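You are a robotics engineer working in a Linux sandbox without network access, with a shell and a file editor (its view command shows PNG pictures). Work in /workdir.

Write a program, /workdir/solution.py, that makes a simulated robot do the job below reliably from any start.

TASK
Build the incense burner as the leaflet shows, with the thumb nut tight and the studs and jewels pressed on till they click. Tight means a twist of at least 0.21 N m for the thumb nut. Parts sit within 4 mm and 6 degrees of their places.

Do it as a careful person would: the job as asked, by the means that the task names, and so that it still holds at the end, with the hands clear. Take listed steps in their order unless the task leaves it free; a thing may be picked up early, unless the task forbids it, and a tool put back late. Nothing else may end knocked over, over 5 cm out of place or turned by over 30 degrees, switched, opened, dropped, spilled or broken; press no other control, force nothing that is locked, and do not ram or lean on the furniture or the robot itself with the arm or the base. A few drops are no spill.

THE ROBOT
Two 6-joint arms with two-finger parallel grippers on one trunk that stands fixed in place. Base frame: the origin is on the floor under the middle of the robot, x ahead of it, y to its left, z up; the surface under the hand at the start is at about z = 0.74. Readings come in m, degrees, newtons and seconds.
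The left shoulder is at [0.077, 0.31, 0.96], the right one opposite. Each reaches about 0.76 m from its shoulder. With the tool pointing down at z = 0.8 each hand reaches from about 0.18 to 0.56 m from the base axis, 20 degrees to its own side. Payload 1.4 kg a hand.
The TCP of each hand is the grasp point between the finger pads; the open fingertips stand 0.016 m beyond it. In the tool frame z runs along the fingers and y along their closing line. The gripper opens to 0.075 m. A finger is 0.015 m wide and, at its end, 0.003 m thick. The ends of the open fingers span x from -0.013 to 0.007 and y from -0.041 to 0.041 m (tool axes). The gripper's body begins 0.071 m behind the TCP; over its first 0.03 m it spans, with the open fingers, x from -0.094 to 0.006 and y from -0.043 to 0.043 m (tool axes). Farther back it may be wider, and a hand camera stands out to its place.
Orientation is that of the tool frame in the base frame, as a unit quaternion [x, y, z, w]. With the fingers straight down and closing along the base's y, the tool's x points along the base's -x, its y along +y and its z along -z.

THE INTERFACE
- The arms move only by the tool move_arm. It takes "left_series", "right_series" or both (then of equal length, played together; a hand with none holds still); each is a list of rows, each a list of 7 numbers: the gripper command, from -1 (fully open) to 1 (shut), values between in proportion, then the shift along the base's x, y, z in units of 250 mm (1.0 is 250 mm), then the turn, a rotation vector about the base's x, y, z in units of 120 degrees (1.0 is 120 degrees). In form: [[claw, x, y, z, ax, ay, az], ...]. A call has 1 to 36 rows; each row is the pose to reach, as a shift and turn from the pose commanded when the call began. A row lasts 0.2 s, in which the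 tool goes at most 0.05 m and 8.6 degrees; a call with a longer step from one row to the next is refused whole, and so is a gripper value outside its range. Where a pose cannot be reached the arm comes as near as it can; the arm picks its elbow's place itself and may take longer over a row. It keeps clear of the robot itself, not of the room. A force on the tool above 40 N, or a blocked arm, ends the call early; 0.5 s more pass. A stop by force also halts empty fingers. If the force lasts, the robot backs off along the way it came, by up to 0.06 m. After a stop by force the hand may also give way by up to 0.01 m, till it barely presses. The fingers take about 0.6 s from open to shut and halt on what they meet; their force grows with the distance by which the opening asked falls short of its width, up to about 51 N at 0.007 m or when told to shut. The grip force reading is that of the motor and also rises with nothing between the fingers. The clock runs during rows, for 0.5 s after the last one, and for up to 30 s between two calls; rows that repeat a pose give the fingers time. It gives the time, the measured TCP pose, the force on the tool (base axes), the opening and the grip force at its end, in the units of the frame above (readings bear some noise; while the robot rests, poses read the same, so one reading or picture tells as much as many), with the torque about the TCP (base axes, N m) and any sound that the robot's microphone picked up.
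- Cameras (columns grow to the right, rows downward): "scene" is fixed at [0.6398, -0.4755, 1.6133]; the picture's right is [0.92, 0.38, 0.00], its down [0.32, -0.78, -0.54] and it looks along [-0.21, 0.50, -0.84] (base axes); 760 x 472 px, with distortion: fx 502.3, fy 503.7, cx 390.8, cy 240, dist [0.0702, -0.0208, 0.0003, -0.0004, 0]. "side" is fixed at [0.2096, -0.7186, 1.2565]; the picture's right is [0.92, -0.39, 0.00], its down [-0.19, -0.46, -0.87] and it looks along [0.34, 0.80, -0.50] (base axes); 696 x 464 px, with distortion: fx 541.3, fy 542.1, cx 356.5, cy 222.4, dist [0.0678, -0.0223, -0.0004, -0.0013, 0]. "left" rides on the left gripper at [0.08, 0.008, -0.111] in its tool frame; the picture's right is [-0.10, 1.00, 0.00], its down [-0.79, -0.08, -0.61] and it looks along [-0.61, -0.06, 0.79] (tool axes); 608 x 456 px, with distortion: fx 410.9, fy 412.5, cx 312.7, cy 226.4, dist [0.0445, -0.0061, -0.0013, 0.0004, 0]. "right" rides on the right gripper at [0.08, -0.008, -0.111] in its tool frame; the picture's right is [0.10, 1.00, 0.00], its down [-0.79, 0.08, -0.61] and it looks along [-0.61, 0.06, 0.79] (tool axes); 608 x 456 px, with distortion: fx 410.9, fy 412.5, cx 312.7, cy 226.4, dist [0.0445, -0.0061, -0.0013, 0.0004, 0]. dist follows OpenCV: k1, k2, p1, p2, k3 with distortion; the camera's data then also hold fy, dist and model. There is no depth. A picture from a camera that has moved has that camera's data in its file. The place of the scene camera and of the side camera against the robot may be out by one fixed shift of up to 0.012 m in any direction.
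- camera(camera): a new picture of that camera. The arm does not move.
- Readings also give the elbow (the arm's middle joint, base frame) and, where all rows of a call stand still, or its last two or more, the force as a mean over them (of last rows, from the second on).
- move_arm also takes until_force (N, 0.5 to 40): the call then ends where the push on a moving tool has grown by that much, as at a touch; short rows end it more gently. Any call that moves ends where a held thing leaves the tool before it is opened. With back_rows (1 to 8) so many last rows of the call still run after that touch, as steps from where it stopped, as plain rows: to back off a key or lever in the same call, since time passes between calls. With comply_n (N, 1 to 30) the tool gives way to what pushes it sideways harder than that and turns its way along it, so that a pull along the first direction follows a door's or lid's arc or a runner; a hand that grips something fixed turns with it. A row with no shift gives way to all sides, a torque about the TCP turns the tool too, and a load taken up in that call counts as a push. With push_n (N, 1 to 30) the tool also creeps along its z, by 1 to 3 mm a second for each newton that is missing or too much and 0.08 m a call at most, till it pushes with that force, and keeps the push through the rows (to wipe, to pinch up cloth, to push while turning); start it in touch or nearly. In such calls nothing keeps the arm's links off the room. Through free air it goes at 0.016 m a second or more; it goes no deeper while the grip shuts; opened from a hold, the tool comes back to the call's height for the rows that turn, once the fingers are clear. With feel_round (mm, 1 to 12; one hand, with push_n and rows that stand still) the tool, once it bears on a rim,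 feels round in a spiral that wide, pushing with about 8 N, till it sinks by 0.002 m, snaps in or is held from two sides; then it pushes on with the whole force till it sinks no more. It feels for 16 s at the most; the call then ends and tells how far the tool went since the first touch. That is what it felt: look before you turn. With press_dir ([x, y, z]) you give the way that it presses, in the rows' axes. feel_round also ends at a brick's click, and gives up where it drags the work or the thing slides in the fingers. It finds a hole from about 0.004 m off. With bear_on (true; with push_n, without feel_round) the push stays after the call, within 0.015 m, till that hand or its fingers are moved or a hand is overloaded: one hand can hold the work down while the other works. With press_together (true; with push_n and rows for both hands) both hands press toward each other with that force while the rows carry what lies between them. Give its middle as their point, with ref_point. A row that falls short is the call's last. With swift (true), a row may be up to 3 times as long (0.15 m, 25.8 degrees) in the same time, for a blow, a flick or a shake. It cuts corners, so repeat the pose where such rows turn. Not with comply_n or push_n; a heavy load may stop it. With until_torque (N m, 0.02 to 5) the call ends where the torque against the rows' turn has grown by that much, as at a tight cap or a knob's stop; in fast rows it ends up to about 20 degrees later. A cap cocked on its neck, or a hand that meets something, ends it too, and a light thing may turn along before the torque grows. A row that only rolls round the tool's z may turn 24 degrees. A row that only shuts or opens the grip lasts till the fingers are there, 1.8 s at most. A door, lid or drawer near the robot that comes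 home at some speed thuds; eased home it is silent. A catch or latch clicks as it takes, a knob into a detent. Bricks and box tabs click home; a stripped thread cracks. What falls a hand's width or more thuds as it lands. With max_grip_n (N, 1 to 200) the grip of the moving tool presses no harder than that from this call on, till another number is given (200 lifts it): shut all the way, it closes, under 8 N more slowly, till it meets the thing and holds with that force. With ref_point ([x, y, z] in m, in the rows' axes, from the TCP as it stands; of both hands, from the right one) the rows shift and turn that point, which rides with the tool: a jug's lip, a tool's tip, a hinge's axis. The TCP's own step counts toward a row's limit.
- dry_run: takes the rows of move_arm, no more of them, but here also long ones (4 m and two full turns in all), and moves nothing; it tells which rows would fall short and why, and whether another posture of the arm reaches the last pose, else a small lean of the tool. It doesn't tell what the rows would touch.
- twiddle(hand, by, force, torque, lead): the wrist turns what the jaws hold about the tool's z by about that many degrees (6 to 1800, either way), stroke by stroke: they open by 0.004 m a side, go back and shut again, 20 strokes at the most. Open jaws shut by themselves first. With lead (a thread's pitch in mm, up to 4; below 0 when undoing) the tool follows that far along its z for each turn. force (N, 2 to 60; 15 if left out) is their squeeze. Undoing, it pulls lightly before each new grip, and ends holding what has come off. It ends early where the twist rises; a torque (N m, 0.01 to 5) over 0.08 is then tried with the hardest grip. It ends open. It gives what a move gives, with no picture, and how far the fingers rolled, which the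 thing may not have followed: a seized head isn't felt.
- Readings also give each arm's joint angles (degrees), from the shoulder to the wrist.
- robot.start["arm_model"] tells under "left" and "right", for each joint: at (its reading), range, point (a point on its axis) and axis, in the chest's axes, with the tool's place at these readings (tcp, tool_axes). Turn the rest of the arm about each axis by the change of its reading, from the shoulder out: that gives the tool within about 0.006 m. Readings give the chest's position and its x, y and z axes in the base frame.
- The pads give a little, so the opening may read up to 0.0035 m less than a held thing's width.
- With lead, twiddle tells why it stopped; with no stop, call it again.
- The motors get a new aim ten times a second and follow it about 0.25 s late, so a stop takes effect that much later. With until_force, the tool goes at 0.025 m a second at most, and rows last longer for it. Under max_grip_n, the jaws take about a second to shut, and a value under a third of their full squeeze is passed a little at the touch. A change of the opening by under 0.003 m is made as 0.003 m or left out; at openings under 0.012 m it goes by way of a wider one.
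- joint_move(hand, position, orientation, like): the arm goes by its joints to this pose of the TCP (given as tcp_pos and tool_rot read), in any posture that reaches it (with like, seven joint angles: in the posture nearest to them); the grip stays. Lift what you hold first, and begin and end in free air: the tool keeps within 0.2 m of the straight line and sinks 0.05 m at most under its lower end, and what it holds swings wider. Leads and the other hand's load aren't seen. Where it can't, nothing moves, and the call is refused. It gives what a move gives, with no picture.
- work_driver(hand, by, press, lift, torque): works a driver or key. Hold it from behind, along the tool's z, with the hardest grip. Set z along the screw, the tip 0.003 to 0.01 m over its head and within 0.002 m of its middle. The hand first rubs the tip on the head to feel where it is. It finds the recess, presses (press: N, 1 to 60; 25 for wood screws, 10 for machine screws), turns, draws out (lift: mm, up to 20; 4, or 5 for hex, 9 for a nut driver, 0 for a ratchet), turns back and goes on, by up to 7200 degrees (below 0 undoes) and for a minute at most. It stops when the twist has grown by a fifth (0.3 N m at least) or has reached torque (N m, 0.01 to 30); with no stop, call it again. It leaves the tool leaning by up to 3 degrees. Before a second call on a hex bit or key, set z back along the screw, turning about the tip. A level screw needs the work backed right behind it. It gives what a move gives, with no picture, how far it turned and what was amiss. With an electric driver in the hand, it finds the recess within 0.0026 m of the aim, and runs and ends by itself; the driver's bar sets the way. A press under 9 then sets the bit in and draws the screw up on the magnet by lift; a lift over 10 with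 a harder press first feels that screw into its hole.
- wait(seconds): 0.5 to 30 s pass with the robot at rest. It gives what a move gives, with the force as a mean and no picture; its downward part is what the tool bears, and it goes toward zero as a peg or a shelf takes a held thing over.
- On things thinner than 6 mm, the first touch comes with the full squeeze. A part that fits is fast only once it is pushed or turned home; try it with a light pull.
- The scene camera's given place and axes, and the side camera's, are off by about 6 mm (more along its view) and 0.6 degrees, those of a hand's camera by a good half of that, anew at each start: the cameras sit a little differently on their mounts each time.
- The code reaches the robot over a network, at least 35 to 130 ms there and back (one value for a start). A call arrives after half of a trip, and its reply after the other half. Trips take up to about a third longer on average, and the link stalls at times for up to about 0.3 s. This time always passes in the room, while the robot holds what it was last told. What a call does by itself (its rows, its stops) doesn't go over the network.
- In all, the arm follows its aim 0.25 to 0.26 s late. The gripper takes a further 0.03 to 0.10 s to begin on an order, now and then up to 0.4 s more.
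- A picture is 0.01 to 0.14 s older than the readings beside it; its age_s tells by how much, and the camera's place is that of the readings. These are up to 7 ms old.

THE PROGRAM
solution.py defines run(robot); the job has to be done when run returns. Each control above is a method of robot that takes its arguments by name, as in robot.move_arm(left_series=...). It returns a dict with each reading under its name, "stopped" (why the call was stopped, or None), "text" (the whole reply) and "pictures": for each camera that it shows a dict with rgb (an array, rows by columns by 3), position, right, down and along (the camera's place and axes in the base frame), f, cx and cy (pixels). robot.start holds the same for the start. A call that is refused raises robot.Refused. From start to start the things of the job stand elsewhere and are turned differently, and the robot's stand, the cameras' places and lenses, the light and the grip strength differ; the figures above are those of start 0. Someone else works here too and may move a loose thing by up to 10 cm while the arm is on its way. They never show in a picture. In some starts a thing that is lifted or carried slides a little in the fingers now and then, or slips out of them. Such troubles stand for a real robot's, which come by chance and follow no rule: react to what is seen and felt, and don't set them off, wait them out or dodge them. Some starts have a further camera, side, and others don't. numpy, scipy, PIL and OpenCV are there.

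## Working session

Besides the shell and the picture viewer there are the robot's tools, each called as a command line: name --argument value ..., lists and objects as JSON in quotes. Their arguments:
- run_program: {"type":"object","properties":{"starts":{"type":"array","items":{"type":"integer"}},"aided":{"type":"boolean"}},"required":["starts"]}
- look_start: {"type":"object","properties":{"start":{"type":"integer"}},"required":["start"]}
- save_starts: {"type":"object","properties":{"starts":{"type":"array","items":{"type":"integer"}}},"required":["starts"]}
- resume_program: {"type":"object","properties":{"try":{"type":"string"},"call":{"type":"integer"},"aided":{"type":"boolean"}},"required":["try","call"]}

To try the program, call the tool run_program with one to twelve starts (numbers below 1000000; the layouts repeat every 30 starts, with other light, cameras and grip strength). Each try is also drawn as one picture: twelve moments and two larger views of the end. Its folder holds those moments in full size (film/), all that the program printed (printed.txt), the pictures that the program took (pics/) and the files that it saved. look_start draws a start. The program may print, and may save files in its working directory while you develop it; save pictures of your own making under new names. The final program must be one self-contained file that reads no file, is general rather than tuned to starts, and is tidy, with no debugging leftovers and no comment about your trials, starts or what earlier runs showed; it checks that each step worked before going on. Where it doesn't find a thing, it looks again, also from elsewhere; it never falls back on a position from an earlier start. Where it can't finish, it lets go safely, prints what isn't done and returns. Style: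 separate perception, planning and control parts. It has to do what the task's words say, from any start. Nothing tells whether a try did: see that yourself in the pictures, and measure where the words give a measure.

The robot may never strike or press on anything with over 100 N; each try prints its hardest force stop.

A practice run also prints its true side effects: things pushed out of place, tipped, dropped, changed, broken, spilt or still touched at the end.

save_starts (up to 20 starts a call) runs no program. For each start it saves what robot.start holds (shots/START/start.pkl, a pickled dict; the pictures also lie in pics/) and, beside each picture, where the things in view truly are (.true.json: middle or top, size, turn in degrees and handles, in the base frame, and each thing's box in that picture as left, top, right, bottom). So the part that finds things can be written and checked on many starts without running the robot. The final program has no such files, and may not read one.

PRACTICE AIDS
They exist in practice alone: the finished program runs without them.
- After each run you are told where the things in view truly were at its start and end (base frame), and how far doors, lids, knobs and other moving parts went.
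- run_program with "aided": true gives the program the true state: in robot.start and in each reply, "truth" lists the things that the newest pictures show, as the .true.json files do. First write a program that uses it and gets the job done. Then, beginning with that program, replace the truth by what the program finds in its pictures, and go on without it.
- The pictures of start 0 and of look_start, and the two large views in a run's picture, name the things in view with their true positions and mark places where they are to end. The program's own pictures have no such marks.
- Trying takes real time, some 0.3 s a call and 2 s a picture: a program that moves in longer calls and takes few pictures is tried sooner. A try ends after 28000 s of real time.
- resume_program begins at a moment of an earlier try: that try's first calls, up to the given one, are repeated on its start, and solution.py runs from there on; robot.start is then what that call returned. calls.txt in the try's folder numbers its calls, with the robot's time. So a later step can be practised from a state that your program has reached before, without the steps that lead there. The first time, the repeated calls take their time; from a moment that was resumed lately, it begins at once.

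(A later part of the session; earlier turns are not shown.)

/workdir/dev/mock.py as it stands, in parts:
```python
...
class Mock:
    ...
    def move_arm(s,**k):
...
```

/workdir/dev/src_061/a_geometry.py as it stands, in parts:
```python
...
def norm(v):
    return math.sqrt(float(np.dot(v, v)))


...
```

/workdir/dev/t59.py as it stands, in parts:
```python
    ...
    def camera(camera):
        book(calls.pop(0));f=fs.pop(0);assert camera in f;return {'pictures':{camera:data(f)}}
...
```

run_program --starts '[279,292,293,294,295,296,297,298,299,300,301,302]'

```text
start 279: the program ran to its end; ended at 1523 s after 1084 calls; force stops 0; side effects: none; picture: runs/061_start279/film.png
truly, at the start (base frame, m): burner foot middle [0.532, 0.075, 0.822], turned 72.0 degrees; brass band middle [0.328, 0.464, 0.745], turned -146.0 degrees; turned bead middle [0.425, 0.387, 0.756], turned -173.0 degrees; brass band middle [0.584, 0.482, 0.745], turned 14.0 degrees; flared neck middle [0.656, 0.347, 0.752], turned 65.0 degrees; square capital middle [0.582, 0.231, 0.753], turned -105.0 degrees; thick washer middle [0.439, 0.231, 0.743], turned 123.0 degrees; burner body middle [0.643, -0.101, 0.79], turned -105.0 degrees; brass liner middle [0.605, -0.319, 0.758], turned -39.0 degrees; iron grate middle [0.479, -0.246, 0.75], turned 95.0 degrees; pierced lid middle [0.487, -0.345, 0.766], turned -153.0 degrees; thumb nut middle [0.524, 0.341, 0.747], turned 148.0 degrees; brass corner stud middle [0.488, -0.039, 0.749], turned 180.0 degrees; red jewel middle [0.429, 0.321, 0.746], turned 170.0 degrees; brass corner stud middle [0.398, 0.066, 0.749], turned -49.0 degrees; red jewel middle [0.295, 0.222, 0.746], turned -143.0 degrees
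truly, at the end (base frame, m): burner foot middle [0.369, 0.034, 0.822], turned -1.0 degrees; brass band middle [0.37, 0.034, 0.789], turned 64.0 degrees; turned bead middle [0.369, 0.035, 0.81], turned 37.0 degrees; brass band middle [0.368, 0.035, 0.831], turned -32.0 degrees; square capital middle [0.369, 0.034, 0.872], turned -91.0 degrees; thick washer middle [0.369, 0.034, 0.888], turned 80.0 degrees; burner body middle [0.368, 0.036, 0.919], turned -2.0 degrees; brass liner middle [0.368, 0.034, 0.944], turned 89.0 degrees; iron grate middle [0.369, 0.034, 0.94], turned 155.0 degrees; pierced lid middle [0.367, 0.035, 0.981], turned -91.0 degrees; thumb nut middle [0.369, 0.034, 0.899], turned 85.0 degrees; brass corner stud middle [0.312, 0.093, 0.761], turned 153.0 degrees; red jewel middle [0.331, 0.035, 0.776], turned 26.0 degrees; brass corner stud middle [0.426, -0.025, 0.761], turned 110.0 degrees; brass corner stud middle [0.428, 0.091, 0.761], turned -8.0 degrees; red jewel middle [0.406, 0.033, 0.776], turned 64.0 degrees
The incense burner is built: 8 studs and jewels have clicked, and the wrist read 0.65 N m on the nut.

start 292: the program ran to its end; ended at 1578 s after 1108 calls; force stops 0; side effects: none; picture: runs/061_start292/film.png
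truly, at the start (base frame, m): burner foot middle [0.51, -0.048, 0.822], turned 171.0 degrees; brass band middle [0.295, -0.107, 0.745], turned -154.0 degrees; turned bead middle [0.454, 0.24, 0.756], turned -33.0 degrees; brass band middle [0.397, 0.355, 0.745], turned -92.0 degrees; flared neck middle [0.316, 0.042, 0.752], turned 125.0 degrees; square capital middle [0.539, 0.417, 0.753], turned -173.0 degrees; thick washer middle [0.546, 0.288, 0.743], turned -4.0 degrees; burner body middle [0.63, -0.25, 0.79], turned -79.0 degrees; brass liner middle [0.584, -0.446, 0.758], turned -71.0 degrees; iron grate middle [0.514, -0.284, 0.75], turned -158.0 degrees; pierced lid middle [0.469, -0.188, 0.766], turned 120.0 degrees; thumb nut middle [0.46, 0.085, 0.747], turned 170.0 degrees; brass corner stud middle [0.406, -0.395, 0.749], turned -58.0 degrees; red jewel middle [0.326, 0.107, 0.746], turned -25.0 degrees; brass corner stud middle [0.381, -0.097, 0.749], turned 17.0 degrees; red jewel middle [0.448, -0.273, 0.746], turned 85.0 degrees
truly, at the end (base frame, m): burner foot middle [0.37, 0.026, 0.822], turned -179.0 degrees; turned bead middle [0.371, 0.025, 0.81], turned -152.0 degrees; brass band middle [0.37, 0.026, 0.789], turned 119.0 degrees; square capital middle [0.37, 0.026, 0.872], turned -179.0 degrees; thick washer middle [0.369, 0.025, 0.888], turned -60.0 degrees; burner body middle [0.37, 0.027, 0.919], turned 1.0 degrees; brass liner middle [0.369, 0.026, 0.944], turned 2.0 degrees; iron grate middle [0.368, 0.024, 0.94], turned -112.0 degrees; pierced lid middle [0.368, 0.026, 0.981], turned -178.0 degrees; thumb nut middle [0.37, 0.026, 0.899], turned 147.0 degrees; brass corner stud middle [0.427, 0.084, 0.762], turned 153.0 degrees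; red jewel middle [0.332, 0.025, 0.776], turned -136.0 degrees; brass corner stud middle [0.428, -0.032, 0.761], turned 105.0 degrees; red jewel middle [0.407, 0.026, 0.776], turned 63.0 degrees; brass corner stud middle [0.311, 0.083, 0.761], turned 35.0 degrees; red jewel middle [0.37, -0.012, 0.776], turned 120.0 degrees
The incense burner is built: 8 studs and jewels have clicked, and the wrist read 0.44 N m on the nut.

start 293: the program ran to its end; ended at 1612 s after 1098 calls; force stops 0; side effects: none; picture: runs/061_start293/film.png
truly, at the start (base frame, m): burner foot middle [0.5, 0.018, 0.822], turned -90.0 degrees; brass band middle [0.472, 0.365, 0.745], turned -179.0 degrees; turned bead middle [0.446, 0.273, 0.756], turned -7.0 degrees; brass band middle [0.344, 0.018, 0.745], turned 132.0 degrees; flared neck middle [0.376, 0.268, 0.752], turned 92.0 degrees; square capital middle [0.545, 0.215, 0.753], turned -174.0 degrees; thick washer middle [0.555, 0.459, 0.743], turned -146.0 degrees; burner body middle [0.63, -0.147, 0.79], turned -85.0 degrees; brass liner middle [0.629, -0.283, 0.758], turned -172.0 degrees; iron grate middle [0.313, -0.166, 0.75], turned 22.0 degrees; pierced lid middle [0.498, -0.105, 0.766], turned 176.0 degrees; thumb nut middle [0.612, 0.366, 0.747], turned 142.0 degrees; brass corner stud middle [0.323, 0.145, 0.749], turned -35.0 degrees; red jewel middle [0.535, 0.304, 0.746], turned 7.0 degrees; brass corner stud middle [0.537, -0.222, 0.749], turned -38.0 degrees; red jewel middle [0.57, 0.136, 0.746], turned 132.0 degrees
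truly, at the end (base frame, m): burner foot middle [0.358, 0.055, 0.822], turned 179.0 degrees; brass band middle [0.357, 0.054, 0.831], turned 151.0 degrees; turned bead middle [0.358, 0.056, 0.81], turned -100.0 degrees; brass band middle [0.359, 0.055, 0.789], turned -140.0 degrees; flared neck middle [0.358, 0.055, 0.847], turned 62.0 degrees; square capital middle [0.358, 0.055, 0.872], turned 179.0 degrees; thick washer middle [0.358, 0.054, 0.888], turned 156.0 degrees; burner body middle [0.357, 0.053, 0.919], turned -1.0 degrees; brass liner middle [0.356, 0.053, 0.944], turned -91.0 degrees; iron grate middle [0.357, 0.052, 0.94], turned 51.0 degrees; pierced lid middle [0.355, 0.053, 0.981], turned 179.0 degrees; thumb nut middle [0.358, 0.055, 0.899], turned -18.0 degrees; brass corner stud middle [0.417, 0.111, 0.762], turned -78.0 degrees; red jewel middle [0.395, 0.054, 0.776], turned -98.0 degrees; brass corner stud middle [0.414, -0.005, 0.761], turned -179.0 degrees; red jewel middle [0.357, 0.017, 0.776], turned 19.0 degrees
The incense burner is built: 8 studs and jewels have clicked, and the wrist read 0.64 N m on the nut.

start 294: the program ran to its end; ended at 1602 s after 1072 calls; force stops 0; side effects: none; picture: runs/061_start294/film.png
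truly, at the start (base frame, m): burner foot middle [0.5, 0.068, 0.822], turned -90.0 degrees; brass band middle [0.435, 0.184, 0.745], turned 54.0 degrees; turned bead middle [0.339, 0.371, 0.756], turned -76.0 degrees; brass band middle [0.476, -0.048, 0.745], turned 95.0 degrees; flared neck middle [0.497, 0.416, 0.752], turned 51.0 degrees; square capital middle [0.634, 0.302, 0.753], turned -139.0 degrees; thick washer middle [0.667, 0.413, 0.743], turned -166.0 degrees; burner body middle [0.582, -0.082, 0.79], turned -120.0 degrees; brass liner middle [0.755, -0.206, 0.758], turned 131.0 degrees; iron grate middle [0.477, -0.13, 0.75], turned 23.0 degrees; pierced lid middle [0.424, -0.312, 0.766], turned 77.0 degrees; thumb nut middle [0.66, 0.118, 0.747], turned 165.0 degrees; brass corner stud middle [0.556, -0.179, 0.749], turned -48.0 degrees; red jewel middle [0.354, 0.18, 0.746], turned -7.0 degrees; brass corner stud middle [0.348, 0.134, 0.749], turned 10.0 degrees; red jewel middle [0.625, 0.202, 0.746], turned -112.0 degrees
truly, at the end (base frame, m): burner foot middle [0.36, 0.064, 0.822], turned -179.0 degrees; brass band middle [0.36, 0.065, 0.789], turned -127.0 degrees; turned bead middle [0.361, 0.064, 0.81], turned 136.0 degrees; square capital middle [0.36, 0.064, 0.872], turned -178.0 degrees; burner body middle [0.361, 0.064, 0.919], turned -88.0 degrees; brass liner middle [0.36, 0.065, 0.944], turned -178.0 degrees; iron grate middle [0.359, 0.065, 0.94], turned 56.0 degrees; pierced lid middle [0.359, 0.065, 0.981], turned 93.0 degrees; thumb nut middle [0.36, 0.064, 0.899], turned 28.0 degrees; brass corner stud middle [0.301, 0.122, 0.762], turned 107.0 degrees; brass corner stud middle [0.417, 0.123, 0.762], turned 90.0 degrees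; red jewel middle [0.359, 0.102, 0.776], turned -33.0 degrees; brass corner stud middle [0.418, 0.007, 0.762], turned 109.0 degrees; red jewel middle [0.36, 0.027, 0.776], turned -143.0 degrees; brass corner stud middle [0.302, 0.006, 0.761], turned -3.0 degrees; red jewel middle [0.397, 0.065, 0.776], turned -1.0 degrees
The incense burner is built: 8 studs and jewels have clicked, and the wrist read 0.47 N m on the nut.

start 295: the program ran to its end; ended at 1484 s after 1030 calls; force stops 0; side effects: none; picture: runs/061_start295/film.png
truly, at the start (base frame, m): burner foot middle [0.5, 0.068, 0.822], turned -90.0 degrees; brass band middle [0.507, 0.244, 0.745], turned -160.0 degrees; turned bead middle [0.411, 0.491, 0.756], turned 108.0 degrees; brass band middle [0.565, 0.383, 0.745], turned 26.0 degrees; flared neck middle [0.319, 0.276, 0.752], turned -76.0 degrees; square capital middle [0.656, 0.237, 0.753], turned -84.0 degrees; thick washer middle [0.382, 0.128, 0.743], turned -124.0 degrees; burner body middle [0.637, -0.096, 0.79], turned 75.0 degrees; brass liner middle [0.498, -0.153, 0.758], turned 74.0 degrees; iron grate middle [0.318, -0.065, 0.75], turned -81.0 degrees; pierced lid middle [0.654, 0.11, 0.766], turned 100.0 degrees; thumb nut middle [0.449, 0.295, 0.747], turned -91.0 degrees; brass corner stud middle [0.388, -0.269, 0.749], turned -20.0 degrees; red jewel middle [0.374, 0.352, 0.746], turned -160.0 degrees; brass corner stud middle [0.656, -0.188, 0.749], turned 57.0 degrees; red jewel middle [0.382, 0.076, 0.746], turned -167.0 degrees
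truly, at the end (base frame, m): burner foot middle [0.376, 0.059, 0.822], turned 180.0 degrees; brass band middle [0.376, 0.059, 0.789], turned -174.0 degrees; turned bead middle [0.376, 0.058, 0.81], turned 151.0 degrees; square capital middle [0.376, 0.059, 0.872], turned -90.0 degrees; burner body middle [0.375, 0.06, 0.919], turned 90.0 degrees; brass liner middle [0.374, 0.059, 0.944], turned 180.0 degrees; iron grate middle [0.374, 0.059, 0.94], turned -36.0 degrees; pierced lid middle [0.373, 0.059, 0.981], turned 90.0 degrees; brass corner stud middle [0.318, 0.117, 0.761], turned 34.0 degrees; red jewel middle [0.375, 0.022, 0.776], turned 56.0 degrees; brass corner stud middle [0.433, 0.001, 0.761], turned 34.0 degrees; brass corner stud middle [0.317, 0.001, 0.761], turned -156.0 degrees; red jewel middle [0.376, 0.096, 0.776], turned -38.0 degrees; brass corner stud middle [0.434, 0.117, 0.761], turned -161.0 degrees; red jewel middle [0.413, 0.059, 0.776], turned 163.0 degrees; stud block middle [0.395, -0.132, 0.746], turned -90.0 degrees
The incense burner is built: 8 studs and jewels have clicked, and the wrist read 0.55 N m on the nut.

start 296: the program ran to its end; ended at 1605 s after 1119 calls; force stops 0; side effects: none; picture: runs/061_start296/film.png
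truly, at the start (base frame, m): burner foot middle [0.5, 0.018, 0.822], turned -90.0 degrees; brass band middle [0.606, 0.115, 0.745], turned -176.0 degrees; turned bead middle [0.624, 0.278, 0.756], turned 123.0 degrees; brass band middle [0.433, 0.14, 0.745], turned -150.0 degrees; flared neck middle [0.607, 0.424, 0.752], turned -179.0 degrees; square capital middle [0.32, 0.196, 0.753], turned 90.0 degrees; thick washer middle [0.531, 0.435, 0.743], turned -3.0 degrees; burner body middle [0.686, -0.196, 0.79], turned -131.0 degrees; brass liner middle [0.697, -0.335, 0.758], turned -149.0 degrees; iron grate middle [0.556, -0.277, 0.75], turned 19.0 degrees; pierced lid middle [0.317, -0.254, 0.766], turned -128.0 degrees; thumb nut middle [0.449, 0.292, 0.747], turned -87.0 degrees; brass corner stud middle [0.428, -0.347, 0.749], turned -8.0 degrees; red jewel middle [0.355, 0.018, 0.746], turned -134.0 degrees; brass corner stud middle [0.433, -0.112, 0.749], turned -142.0 degrees; red jewel middle [0.536, -0.139, 0.746], turned -105.0 degrees
truly, at the end (base frame, m): burner foot middle [0.361, 0.029, 0.822], turned -179.0 degrees; brass band middle [0.36, 0.029, 0.831], turned 139.0 degrees; turned bead middle [0.361, 0.028, 0.81], turned -56.0 degrees; brass band middle [0.362, 0.029, 0.789], turned 46.0 degrees; flared neck middle [0.361, 0.028, 0.848], turned 122.0 degrees; square capital middle [0.361, 0.029, 0.872], turned 92.0 degrees; thick washer middle [0.36, 0.028, 0.888], turned -73.0 degrees; burner body middle [0.361, 0.029, 0.919], turned -90.0 degrees; brass liner middle [0.361, 0.028, 0.944], turned -91.0 degrees; iron grate middle [0.36, 0.028, 0.94], turned 64.0 degrees; thumb nut middle [0.361, 0.029, 0.899], turned 136.0 degrees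; brass corner stud middle [0.302, 0.086, 0.761], turned 48.0 degrees; red jewel middle [0.398, 0.029, 0.776], turned 146.0 degrees; brass corner stud middle [0.418, 0.088, 0.762], turned -25.0 degrees; red jewel middle [0.36, 0.066, 0.776], turned -60.0 degrees; brass corner stud middle [0.42, -0.028, 0.761], turned -52.0 degrees
The incense burner is built: 8 studs and jewels have clicked, and the wrist read 0.65 N m on the nut.

start 297: the program ran to its end; ended at 1692 s after 1133 calls; force stops 0; side effects: none; picture: runs/061_start297/film.png
truly, at the start (base frame, m): burner foot middle [0.481, 0.119, 0.822], turned -169.0 degrees; brass band middle [0.336, 0.152, 0.745], turned -105.0 degrees; turned bead middle [0.488, 0.531, 0.756], turned -128.0 degrees; brass band middle [0.306, -0.003, 0.745], turned 56.0 degrees; flared neck middle [0.445, 0.274, 0.752], turned 89.0 degrees; square capital middle [0.6, 0.28, 0.753], turned -89.0 degrees; thick washer middle [0.468, 0.4, 0.743], turned -95.0 degrees; burner body middle [0.611, -0.055, 0.79], turned -90.0 degrees; brass liner middle [0.491, -0.253, 0.758], turned 29.0 degrees; iron grate middle [0.474, -0.038, 0.75], turned -153.0 degrees; pierced lid middle [0.333, -0.241, 0.766], turned -126.0 degrees; thumb nut middle [0.561, 0.402, 0.747], turned 105.0 degrees; brass corner stud middle [0.608, -0.244, 0.749], turned 170.0 degrees; red jewel middle [0.621, 0.368, 0.746], turned 66.0 degrees; brass corner stud middle [0.365, 0.111, 0.749], turned 84.0 degrees; red jewel middle [0.415, 0.474, 0.746], turned 152.0 degrees
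truly, at the end (base frame, m): burner foot middle [0.366, 0.091, 0.822], turned 90.0 degrees; square capital middle [0.366, 0.091, 0.872], turned -90.0 degrees; burner body middle [0.366, 0.09, 0.919], turned -90.0 degrees; brass liner middle [0.366, 0.09, 0.944], turned 90.0 degrees; iron grate middle [0.366, 0.089, 0.94], turned -152.0 degrees; pierced lid middle [0.365, 0.09, 0.981], turned 1.0 degrees; brass corner stud middle [0.308, 0.149, 0.762], turned 85.0 degrees; brass corner stud middle [0.424, 0.033, 0.761], turned 38.0 degrees; red jewel middle [0.329, 0.091, 0.776], turned -14.0 degrees; brass corner stud middle [0.308, 0.033, 0.761], turned 62.0 degrees; red jewel middle [0.366, 0.054, 0.776], turned 95.0 degrees; brass corner stud middle [0.424, 0.149, 0.762], turned -88.0 degrees; red jewel middle [0.366, 0.128, 0.776], turned -17.0 degrees; stud block middle [0.395, -0.082, 0.746], turned -90.0 degrees
The incense burner is built: 8 studs and jewels have clicked, and the wrist read 0.62 N m on the nut.

start 298: the program ran to its end; ended at 1582 s after 1066 calls; force stops 0; side effects: none; picture: runs/061_start298/film.png
truly, at the start (base frame, m): burner foot middle [0.5, 0.068, 0.822], turned -90.0 degrees; brass band middle [0.371, 0.03, 0.745], turned -136.0 degrees; turned bead middle [0.621, 0.504, 0.756], turned -46.0 degrees; brass band middle [0.61, -0.014, 0.745], turned -115.0 degrees; flared neck middle [0.485, 0.336, 0.752], turned 70.0 degrees; square capital middle [0.61, 0.262, 0.753], turned -99.0 degrees; thick washer middle [0.428, 0.409, 0.743], turned -119.0 degrees; burner body middle [0.613, -0.101, 0.79], turned -180.0 degrees; brass liner middle [0.486, -0.179, 0.758], turned 83.0 degrees; iron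 grate middle [0.658, 0.111, 0.75], turned -80.0 degrees; pierced lid middle [0.582, -0.232, 0.766], turned -91.0 degrees; thumb nut middle [0.387, 0.235, 0.747], turned 42.0 degrees; brass corner stud middle [0.516, -0.039, 0.749], turned 32.0 degrees; red jewel middle [0.284, 0.239, 0.746], turned 13.0 degrees; brass corner stud middle [0.344, 0.164, 0.749], turned 155.0 degrees; red jewel middle [0.424, 0.314, 0.746], turned 43.0 degrees
truly, at the end (base frame, m): burner foot middle [0.388, 0.019, 0.822], turned 179.0 degrees; brass band middle [0.389, 0.02, 0.789], turned 163.0 degrees; turned bead middle [0.388, 0.019, 0.81], turned -116.0 degrees; brass band middle [0.389, 0.019, 0.831], turned -85.0 degrees; flared neck middle [0.388, 0.018, 0.848], turned 25.0 degrees; square capital middle [0.388, 0.019, 0.872], turned -90.0 degrees; thick washer middle [0.388, 0.019, 0.888], turned -175.0 degrees; burner body middle [0.387, 0.019, 0.919], turned 180.0 degrees; brass liner middle [0.388, 0.019, 0.944], turned 90.0 degrees; iron grate middle [0.386, 0.02, 0.94], turned -95.0 degrees; pierced lid middle [0.387, 0.019, 0.981], turned -90.0 degrees; thumb nut middle [0.388, 0.019, 0.899], turned 15.0 degrees; brass corner stud middle [0.445, -0.04, 0.762], turned 119.0 degrees; brass corner stud middle [0.329, -0.039, 0.762], turned -117.0 degrees; red jewel middle [0.388, -0.019, 0.776], turned -78.0 degrees; brass corner stud middle [0.331, 0.077, 0.761], turned -131.0 degrees
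The incense burner is built: 8 studs and jewels have clicked, and the wrist read 0.50 N m on the nut.

start 299: the program ran to its end; ended at 1645 s after 837 calls; force stops 0; side effects: none; picture: runs/061_start299/film.png
truly, at the start (base frame, m): burner foot middle [0.5, -0.082, 0.822], turned -90.0 degrees; brass band middle [0.305, -0.071, 0.745], turned -85.0 degrees; turned bead middle [0.443, 0.054, 0.756], turned 97.0 degrees; brass band middle [0.476, -0.266, 0.745], turned 169.0 degrees; flared neck middle [0.532, 0.323, 0.752], turned 53.0 degrees; square capital middle [0.573, 0.104, 0.753], turned -178.0 degrees; thick washer middle [0.492, 0.15, 0.743], turned -117.0 degrees; burner body middle [0.629, -0.23, 0.79], turned 133.0 degrees; brass liner middle [0.672, -0.418, 0.758], turned 102.0 degrees; iron grate middle [0.316, -0.366, 0.75], turned 95.0 degrees; pierced lid middle [0.326, -0.19, 0.766], turned 101.0 degrees; thumb nut middle [0.436, 0.13, 0.747], turned 44.0 degrees; brass corner stud middle [0.436, -0.181, 0.749], turned 163.0 degrees; red jewel middle [0.517, -0.179, 0.746], turned 1.0 degrees; brass corner stud middle [0.387, -0.061, 0.749], turned 141.0 degrees; red jewel middle [0.375, 0.056, 0.746], turned -111.0 degrees
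truly, at the end (base frame, m): burner foot middle [0.376, -0.048, 0.822], turned 0.0 degrees; brass band middle [0.323, -0.515, 0.745], turned -176.0 degrees; turned bead middle [0.4, 0.22, 0.756], turned 112.0 degrees; brass band middle [0.476, -0.266, 0.745], turned 169.0 degrees; flared neck middle [0.532, 0.323, 0.752], turned 53.0 degrees; square capital middle [0.573, 0.104, 0.753], turned -178.0 degrees; thick washer middle [0.492, 0.15, 0.743], turned -117.0 degrees; burner body middle [0.629, -0.23, 0.79], turned 133.0 degrees; brass liner middle [0.672, -0.418, 0.758], turned 102.0 degrees; iron grate middle [0.316, -0.366, 0.75], turned 95.0 degrees; pierced lid middle [0.326, -0.19, 0.766], turned 101.0 degrees; thumb nut middle [0.436, 0.13, 0.747], turned 44.0 degrees; brass corner stud middle [0.318, 0.009, 0.761], turned 6.0 degrees; red jewel middle [0.517, -0.179, 0.746], turned 1.0 degrees; brass corner stud middle [0.67, -0.623, 0.735], turned 18.0 degrees; red jewel middle [0.375, 0.056, 0.746], turned -111.0 degrees
The incense burner is not finished from this step of the leaflet on: could not fit 1 more stud: no further stud is to be seen.

start 300: the program ran to its end; ended at 1589 s after 1055 calls; force stops 0; side effects: none; picture: runs/061_start300/film.png
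truly, at the start (base frame, m): burner foot middle [0.5, 0.018, 0.822], turned -90.0 degrees; brass band middle [0.386, 0.267, 0.745], turned -54.0 degrees; turned bead middle [0.473, 0.218, 0.756], turned 84.0 degrees; brass band middle [0.468, 0.153, 0.745], turned -20.0 degrees; flared neck middle [0.617, 0.318, 0.752], turned -56.0 degrees; square capital middle [0.562, 0.174, 0.753], turned -98.0 degrees; thick washer middle [0.47, 0.327, 0.743], turned -98.0 degrees; burner body middle [0.483, -0.287, 0.79], turned 172.0 degrees; brass liner middle [0.687, -0.225, 0.758], turned -71.0 degrees; iron grate middle [0.323, -0.145, 0.75], turned -74.0 degrees; pierced lid middle [0.621, -0.117, 0.766], turned 13.0 degrees; thumb nut middle [0.395, 0.191, 0.747], turned -48.0 degrees; brass corner stud middle [0.463, -0.119, 0.749], turned -60.0 degrees; red jewel middle [0.344, 0.075, 0.746], turned 11.0 degrees; brass corner stud middle [0.629, -0.023, 0.749], turned 75.0 degrees; red jewel middle [0.339, -0.205, 0.746], turned -173.0 degrees
truly, at the end (base frame, m): burner foot middle [0.345, -0.009, 0.822], turned 0.0 degrees; brass band middle [0.344, -0.009, 0.789], turned 110.0 degrees; turned bead middle [0.346, -0.008, 0.81], turned 9.0 degrees; brass band middle [0.344, -0.009, 0.831], turned -4.0 degrees; flared neck middle [0.345, -0.009, 0.847], turned -101.0 degrees; square capital middle [0.345, -0.009, 0.872], turned -89.0 degrees; thick washer middle [0.346, -0.009, 0.888], turned -156.0 degrees; burner body middle [0.346, -0.009, 0.919], turned 180.0 degrees; brass liner middle [0.345, -0.009, 0.944], turned -90.0 degrees; iron grate middle [0.344, -0.01, 0.94], turned -45.0 degrees; pierced lid middle [0.344, -0.009, 0.981], turned -1.0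 degrees; thumb nut middle [0.345, -0.009, 0.899], turned 81.0 degrees; brass corner stud middle [0.403, 0.049, 0.761], turned 5.0 degrees; red jewel middle [0.383, -0.009, 0.776], turned 97.0 degrees; brass corner stud middle [0.403, -0.067, 0.761], turned -156.0 degrees; red jewel middle [0.308, -0.009, 0.776], turned -84.0 degrees
The incense burner is built: 8 studs and jewels have clicked, and the wrist read 0.45 N m on the nut.

start 301: the program ran to its end; ended at 1750 s after 1147 calls; force stops 0; side effects: none; picture: runs/061_start301/film.png
truly, at the start (base frame, m): burner foot middle [0.5, -0.032, 0.822], turned -90.0 degrees; brass band middle [0.386, 0.093, 0.745], turned 18.0 degrees; turned bead middle [0.527, 0.353, 0.756], turned -29.0 degrees; brass band middle [0.645, 0.02, 0.745], turned -134.0 degrees; flared neck middle [0.359, 0.167, 0.752], turned 165.0 degrees; square capital middle [0.56, 0.126, 0.753], turned -173.0 degrees; thick washer middle [0.515, 0.209, 0.743], turned -56.0 degrees; burner body middle [0.583, -0.25, 0.79], turned -73.0 degrees; brass liner middle [0.734, -0.405, 0.758], turned 56.0 degrees; iron grate middle [0.625, -0.055, 0.75], turned 143.0 degrees; pierced lid middle [0.465, -0.18, 0.766], turned -91.0 degrees; thumb nut middle [0.377, 0.241, 0.747], turned -164.0 degrees; brass corner stud middle [0.333, -0.264, 0.749], turned -131.0 degrees; red jewel middle [0.61, -0.142, 0.746], turned -90.0 degrees; brass corner stud middle [0.409, -0.431, 0.749], turned 20.0 degrees; red jewel middle [0.454, 0.167, 0.746], turned -175.0 degrees
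truly, at the end (base frame, m): burner foot middle [0.368, 0.031, 0.822], turned -91.0 degrees; brass band middle [0.368, 0.031, 0.789], turned -66.0 degrees; turned bead middle [0.368, 0.03, 0.81], turned -91.0 degrees; brass band middle [0.369, 0.031, 0.831], turned -138.0 degrees; square capital middle [0.368, 0.031, 0.872], turned 179.0 degrees; thick washer middle [0.367, 0.031, 0.888], turned -97.0 degrees; burner body middle [0.369, 0.03, 0.919], turned -3.0 degrees; brass liner middle [0.368, 0.029, 0.944], turned 87.0 degrees; iron grate middle [0.368, 0.029, 0.94], turned 155.0 degrees; pierced lid middle [0.367, 0.029, 0.981], turned -93.0 degrees; thumb nut middle [0.368, 0.031, 0.899], turned 151.0 degrees; brass corner stud middle [0.424, -0.029, 0.762], turned -2.0 degrees; red jewel middle [0.367, -0.007, 0.776], turned -128.0 degrees; brass corner stud middle [0.427, 0.087, 0.762], turned -103.0 degrees; red jewel middle [0.33, 0.032, 0.776], turned 68.0 degrees; brass corner stud middle [0.308, -0.026, 0.761], turned 144.0 degrees
The incense burner is built: 8 studs and jewels have clicked, and the wrist read 0.47 N m on the nut.

start 302: the program ran to its end; ended at 1565 s after 1101 calls; force stops 0; side effects: none; picture: runs/061_start302/film.png
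truly, at the start (base frame, m): burner foot middle [0.5, 0.018, 0.822], turned -90.0 degrees; brass band middle [0.605, 0.133, 0.745], turned -54.0 degrees; turned bead middle [0.35, 0.11, 0.756], turned -71.0 degrees; brass band middle [0.444, 0.391, 0.745], turned 86.0 degrees; flared neck middle [0.35, 0.327, 0.752], turned -64.0 degrees; square capital middle [0.493, 0.287, 0.753], turned -83.0 degrees; thick washer middle [0.638, 0.25, 0.743], turned 92.0 degrees; burner body middle [0.611, -0.176, 0.79], turned -39.0 degrees; brass liner middle [0.607, -0.315, 0.758], turned 53.0 degrees; iron grate middle [0.39, -0.31, 0.75], turned -130.0 degrees; pierced lid middle [0.502, -0.142, 0.766], turned -91.0 degrees; thumb nut middle [0.608, 0.196, 0.747], turned 118.0 degrees; brass corner stud middle [0.366, 0.005, 0.749], turned 163.0 degrees; red jewel middle [0.491, 0.137, 0.746], turned -175.0 degrees; brass corner stud middle [0.461, -0.228, 0.749], turned -105.0 degrees; red jewel middle [0.35, 0.188, 0.746], turned -32.0 degrees
truly, at the end (base frame, m): burner foot middle [0.373, 0.045, 0.822], turned 179.0 degrees; brass band middle [0.373, 0.044, 0.831], turned -53.0 degrees; turned bead middle [0.373, 0.045, 0.81], turned -135.0 degrees; brass band middle [0.374, 0.045, 0.789], turned -33.0 degrees; flared neck middle [0.373, 0.045, 0.847], turned -93.0 degrees; square capital middle [0.373, 0.045, 0.872], turned -90.0 degrees; thick washer middle [0.373, 0.044, 0.888], turned 35.0 degrees; burner body middle [0.372, 0.044, 0.919], turned 0.0 degrees; brass liner middle [0.372, 0.044, 0.944], turned 179.0 degrees; iron grate middle [0.373, 0.044, 0.94], turned -55.0 degrees; pierced lid middle [0.372, 0.044, 0.981], turned -91.0 degrees; thumb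 nut middle [0.373, 0.045, 0.899], turned -8.0 degrees; brass corner stud middle [0.43, -0.014, 0.761], turned -126.0 degrees; brass corner stud middle [0.432, 0.102, 0.761], turned -57.0 degrees; red jewel middle [0.41, 0.044, 0.776], turned -130.0 degrees; brass corner stud middle [0.314, -0.013, 0.762], turned 166.0 degrees
The incense burner is built: 8 studs and jewels have clicked, and the wrist read 0.49 N m on the nut.
```

View /workdir/runs/061_start299/film.png

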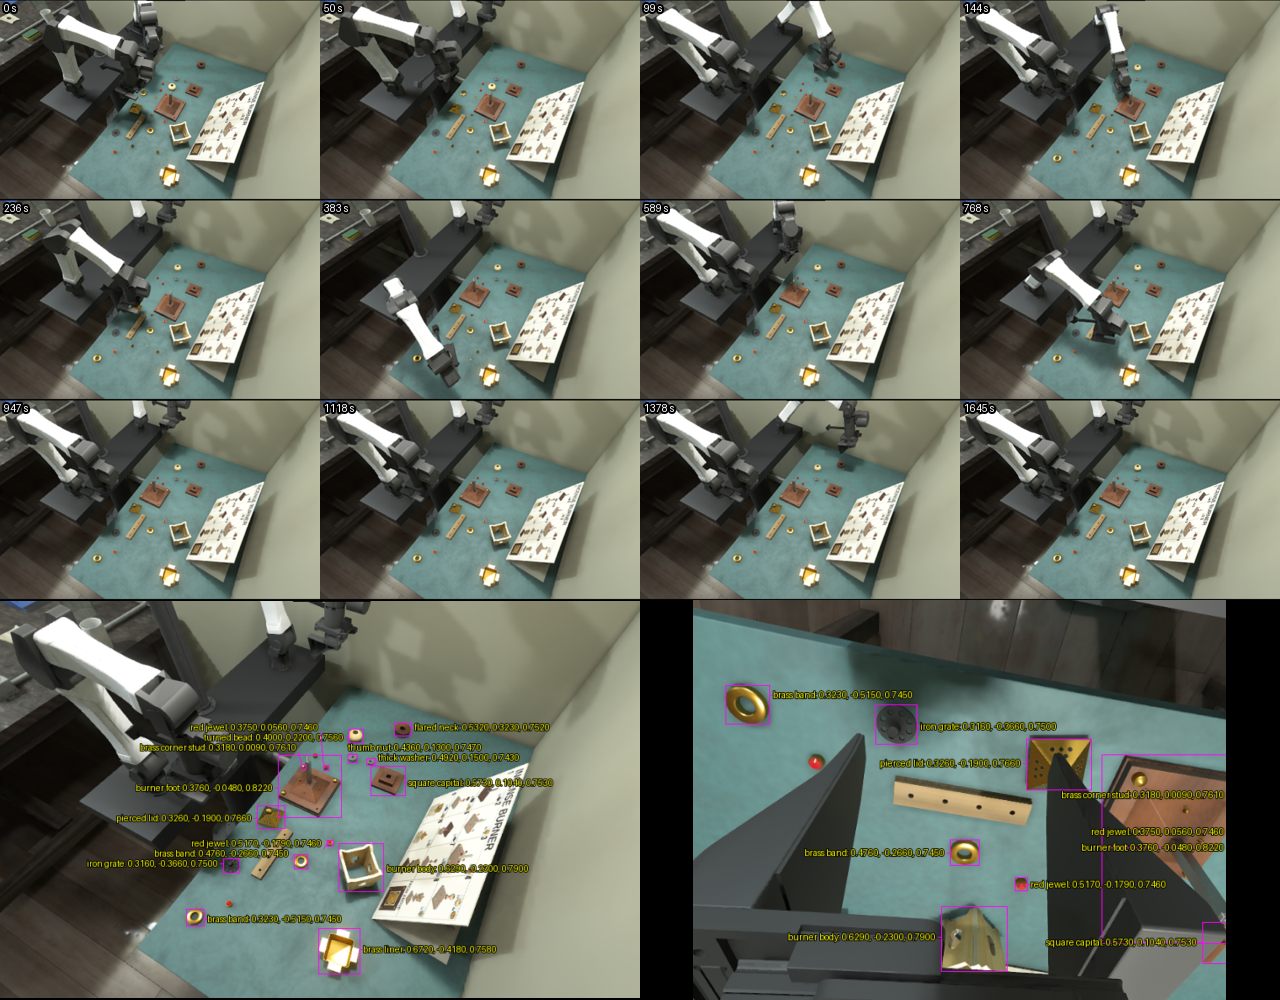

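```bash
cd /workdir && ls runs/061_start299 runs/061_start299/pics | head -20 && ls runs/061_start299/pics/*.png | wc -l && cat dev/sheet.py dev/zoom.py && head -5 runs/061_start299/calls.txt
```

```text
runs/061_start299:
calls.txt
film
film.png
pics
printed.txt
solution.py

runs/061_start299/pics:
000_left.json
000_left.png
000_right.json
000_right.png
000_scene.json
000_scene.png
000_side.json
000_side.png
002_left.json
002_left.png
006_right.json
321
# sheet.py run from to step : contact sheet of the pictures of a run
import sys,glob,os,cv2,numpy as np
d=glob.glob('/workdir/runs/'+sys.argv[1].replace('s','_start'))[0];a,b,st=map(int,sys.argv[2:5]);W=int(os.environ.get('W',160))
calls=[int(l.split()[0]) for l in open(d+'/calls.txt') if 'camera' in l]
fs=[f for f in sorted(glob.glob(d+'/pics/*.png'),key=lambda f:int(os.path.basename(f).split('_')[0])) if not os.path.basename(f).startswith('000')][-len(calls):]
ims=[]
for n,f in [(n,f) for n,f in zip(calls,fs) if a<=n<=b and ('left' in f or 'right' in f)][::st]:
    im=cv2.resize((255*(cv2.imread(f)[::-1,::-1]/255.)**.75).astype(np.uint8),(W,W*3//4),interpolation=cv2.INTER_AREA)
    cv2.putText(im,f'{n}{"L" if "left" in f else "R"}',(2,12),0,.42,(0,255,255),1);ims.append(im)
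c=1440//W;ims+=[0*ims[0]]*(-len(ims)%c)
cv2.imwrite('/workdir/dev/v.png',np.vstack([np.hstack(ims[k:k+c]) for k in range(0,len(ims),c)]));print(len(ims))
import sys,glob,os,cv2,numpy as np
ims=[]
for arg in sys.argv[1:]:
    r,ns=arg.split(':');d=glob.glob('/workdir/runs/'+r.replace('s','_start'))[0]
    calls=[int(l.split()[0]) for l in open(d+'/calls.txt') if 'camera' in l]
    fs=[f for f in sorted(glob.glob(d+'/pics/*.png'),key=lambda f:int(os.path.basename(f).split('_')[0])) if not os.path.basename(f).startswith('000')][-len(calls):]
    for n in map(int,ns.split(',')):
        k=min(range(len(calls)),key=lambda i:abs(calls[i]-n))
        im=(255*(cv2.imread(fs[k])[::-1,::-1]/255.)**.6).astype(np.uint8)[235:325,255:335]
        im=cv2.resize(im,None,fx=3,fy=3,interpolation=cv2.INTER_CUBIC);cv2.putText(im,str(calls[k]),(2,14),0,.5,(0,255,255),1);ims.append(im)
cv2.imwrite('/workdir/dev/v.png',np.hstack(ims))
1 2.8 s move_arm
2 2.9 s camera
3 4.2 s move_arm
4 6.0 s move_arm
5 6.1 s camera
```

```bash
cd /workdir && awk '$2>150 && $2<400' runs/061_start299/calls.txt | awk 'NR%12==1' | head -30; W=240 python dev/sheet.py 061s299 120 270 1
```

```text
94 150.5 s move_arm
106 165.8 s move_arm
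118 183.8 s move_arm
130 198.9 s camera
142 224.1 s camera
154 254.6 s move_arm
166 286.1 s move_arm
178 314.5 s move_arm
190 335.8 s move_arm
202 357.1 s move_arm
214 370.8 s move_arm
226 387.1 s camera
54
```

View /workdir/dev/v.png

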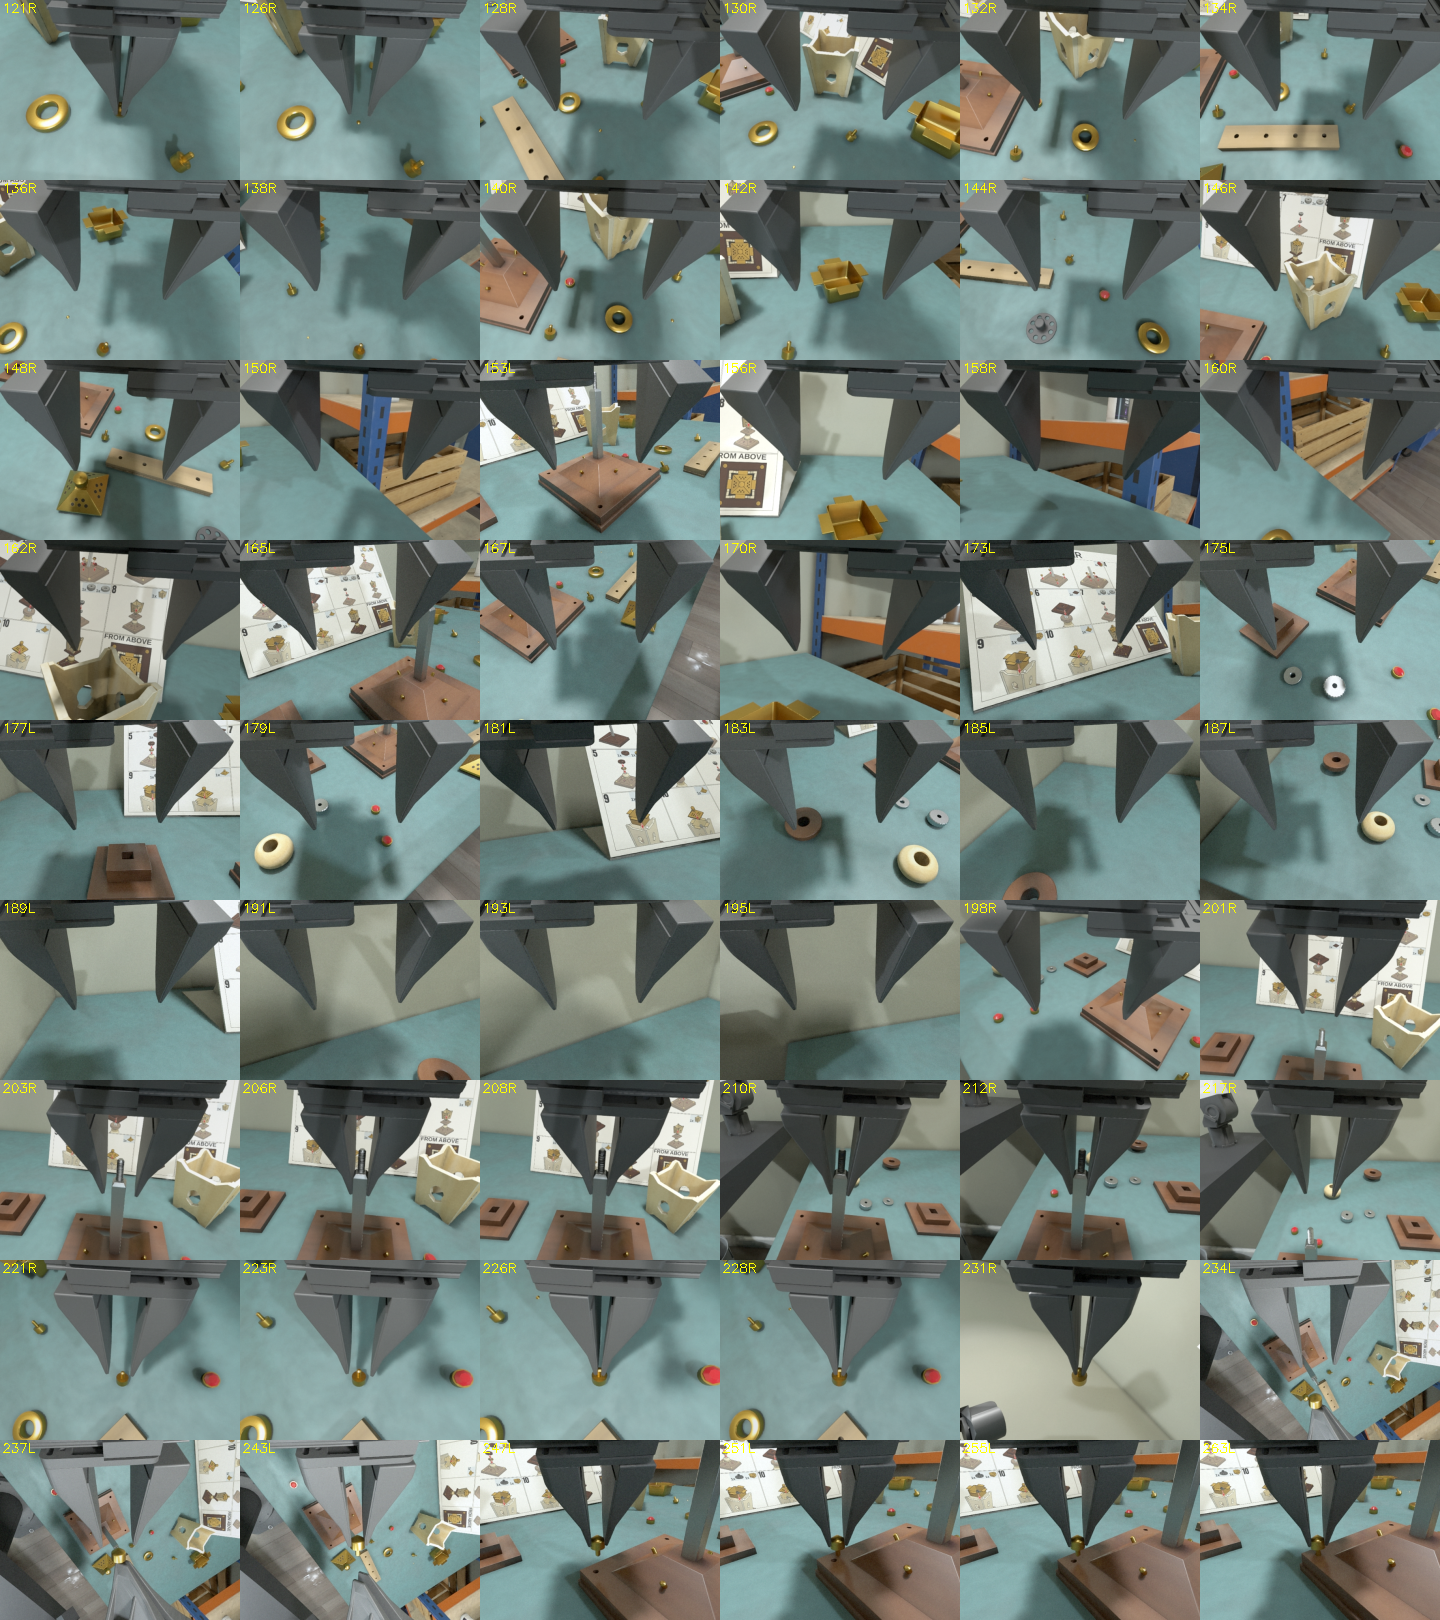

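```bash
cd /workdir && sed -n 95,128p runs/061_start299/calls.txt | tr '\n' ';'; W=480 python dev/sheet.py 061s299 100 126 1
```

```text
95 150.6 s camera;96 152.3 s move_arm;97 152.3 s camera;98 154.0 s move_arm;99 154.0 s camera;100 155.6 s move_arm;101 156.8 s move_arm;102 158.0 s move_arm;103 159.5 s move_arm;104 159.6 s camera;105 164.6 s move_arm;106 165.8 s move_arm;107 170.0 s move_arm;108 171.2 s move_arm;109 171.2 s camera;110 173.1 s move_arm;111 173.2 s camera;112 174.3 s move_arm;113 175.5 s move_arm;114 175.6 s camera;115 177.2 s move_arm;116 177.3 s camera;117 181.7 s move_arm;118 183.8 s move_arm;119 183.9 s camera;120 185.6 s move_arm;121 185.6 s camera;122 187.2 s move_arm;123 188.4 s move_arm;124 189.5 s move_arm;125 191.1 s move_arm;126 191.2 s camera;127 196.2 s move_arm;128 196.3 s camera;9
```

View /workdir/dev/v.png

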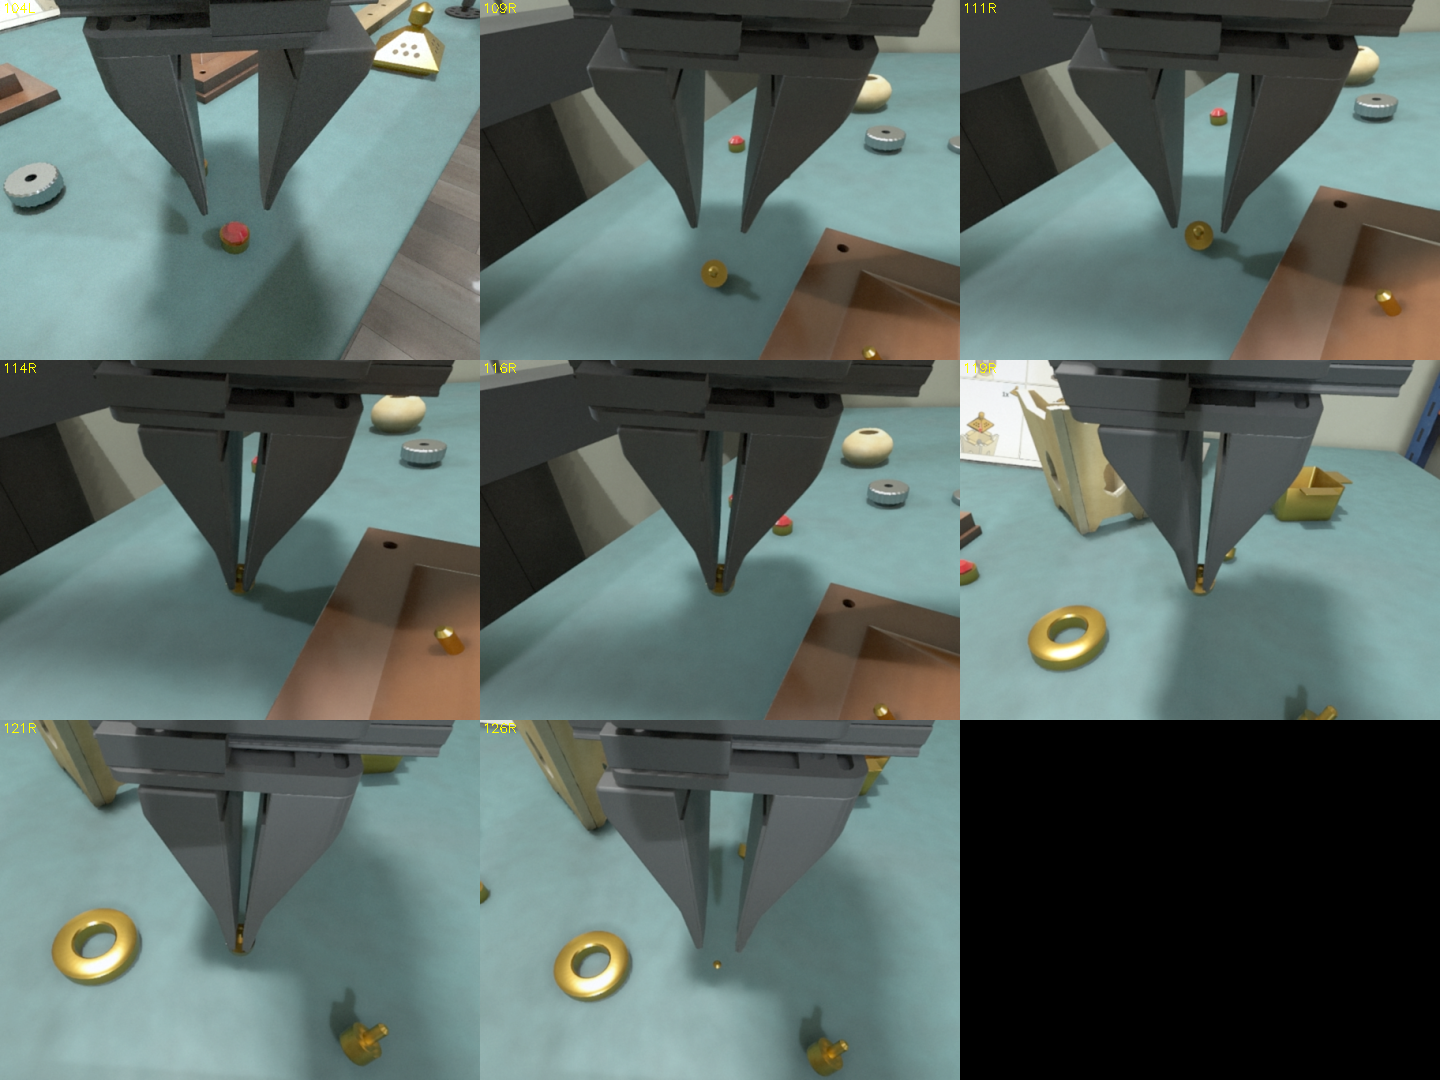

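```bash
cd /workdir && cat > solution.py <<'EOF'
import numpy as np
def show(tag, robot, r):
    t = robot.camera(camera='right').get('truth', [])
    p = np.array(r['right_tcp_pos'])
    s = [e for e in t if 'corner stud' in str(e.get('name', e))]
    s = sorted(s, key=lambda e: np.linalg.norm(np.array(e.get('middle', [9, 9, 9])) - p))[:1]
    print(tag, 't', r['t'], 'tcp', r['right_tcp_pos'], 'F', r['right_force'], 'gap', r['right_finger_gap'], [(e.get('middle'), e.get('size')) for e in s] or str(t)[:300])
def run(robot):
    r = robot.wait(seconds=0.5)
    show('start', robot, r)
    for k in range(14):
        r = robot.move_arm(right_series=[[1, 0, 0, -1.5 / 250, 0, 0, 0]] * 3)
        show(f'down {1.5*(k+1)}', robot, r)
    r = robot.move_arm(right_series=[[0.6, 0, 0, 0, 0, 0, 0]] * 3)
    show('open', robot, r)
    r = robot.move_arm(right_series=[[0.6, 0, 0, 0.15, 0, 0, 0]] * 3)
    show('up', robot, r)
EOF
```

```text
(no output)
```

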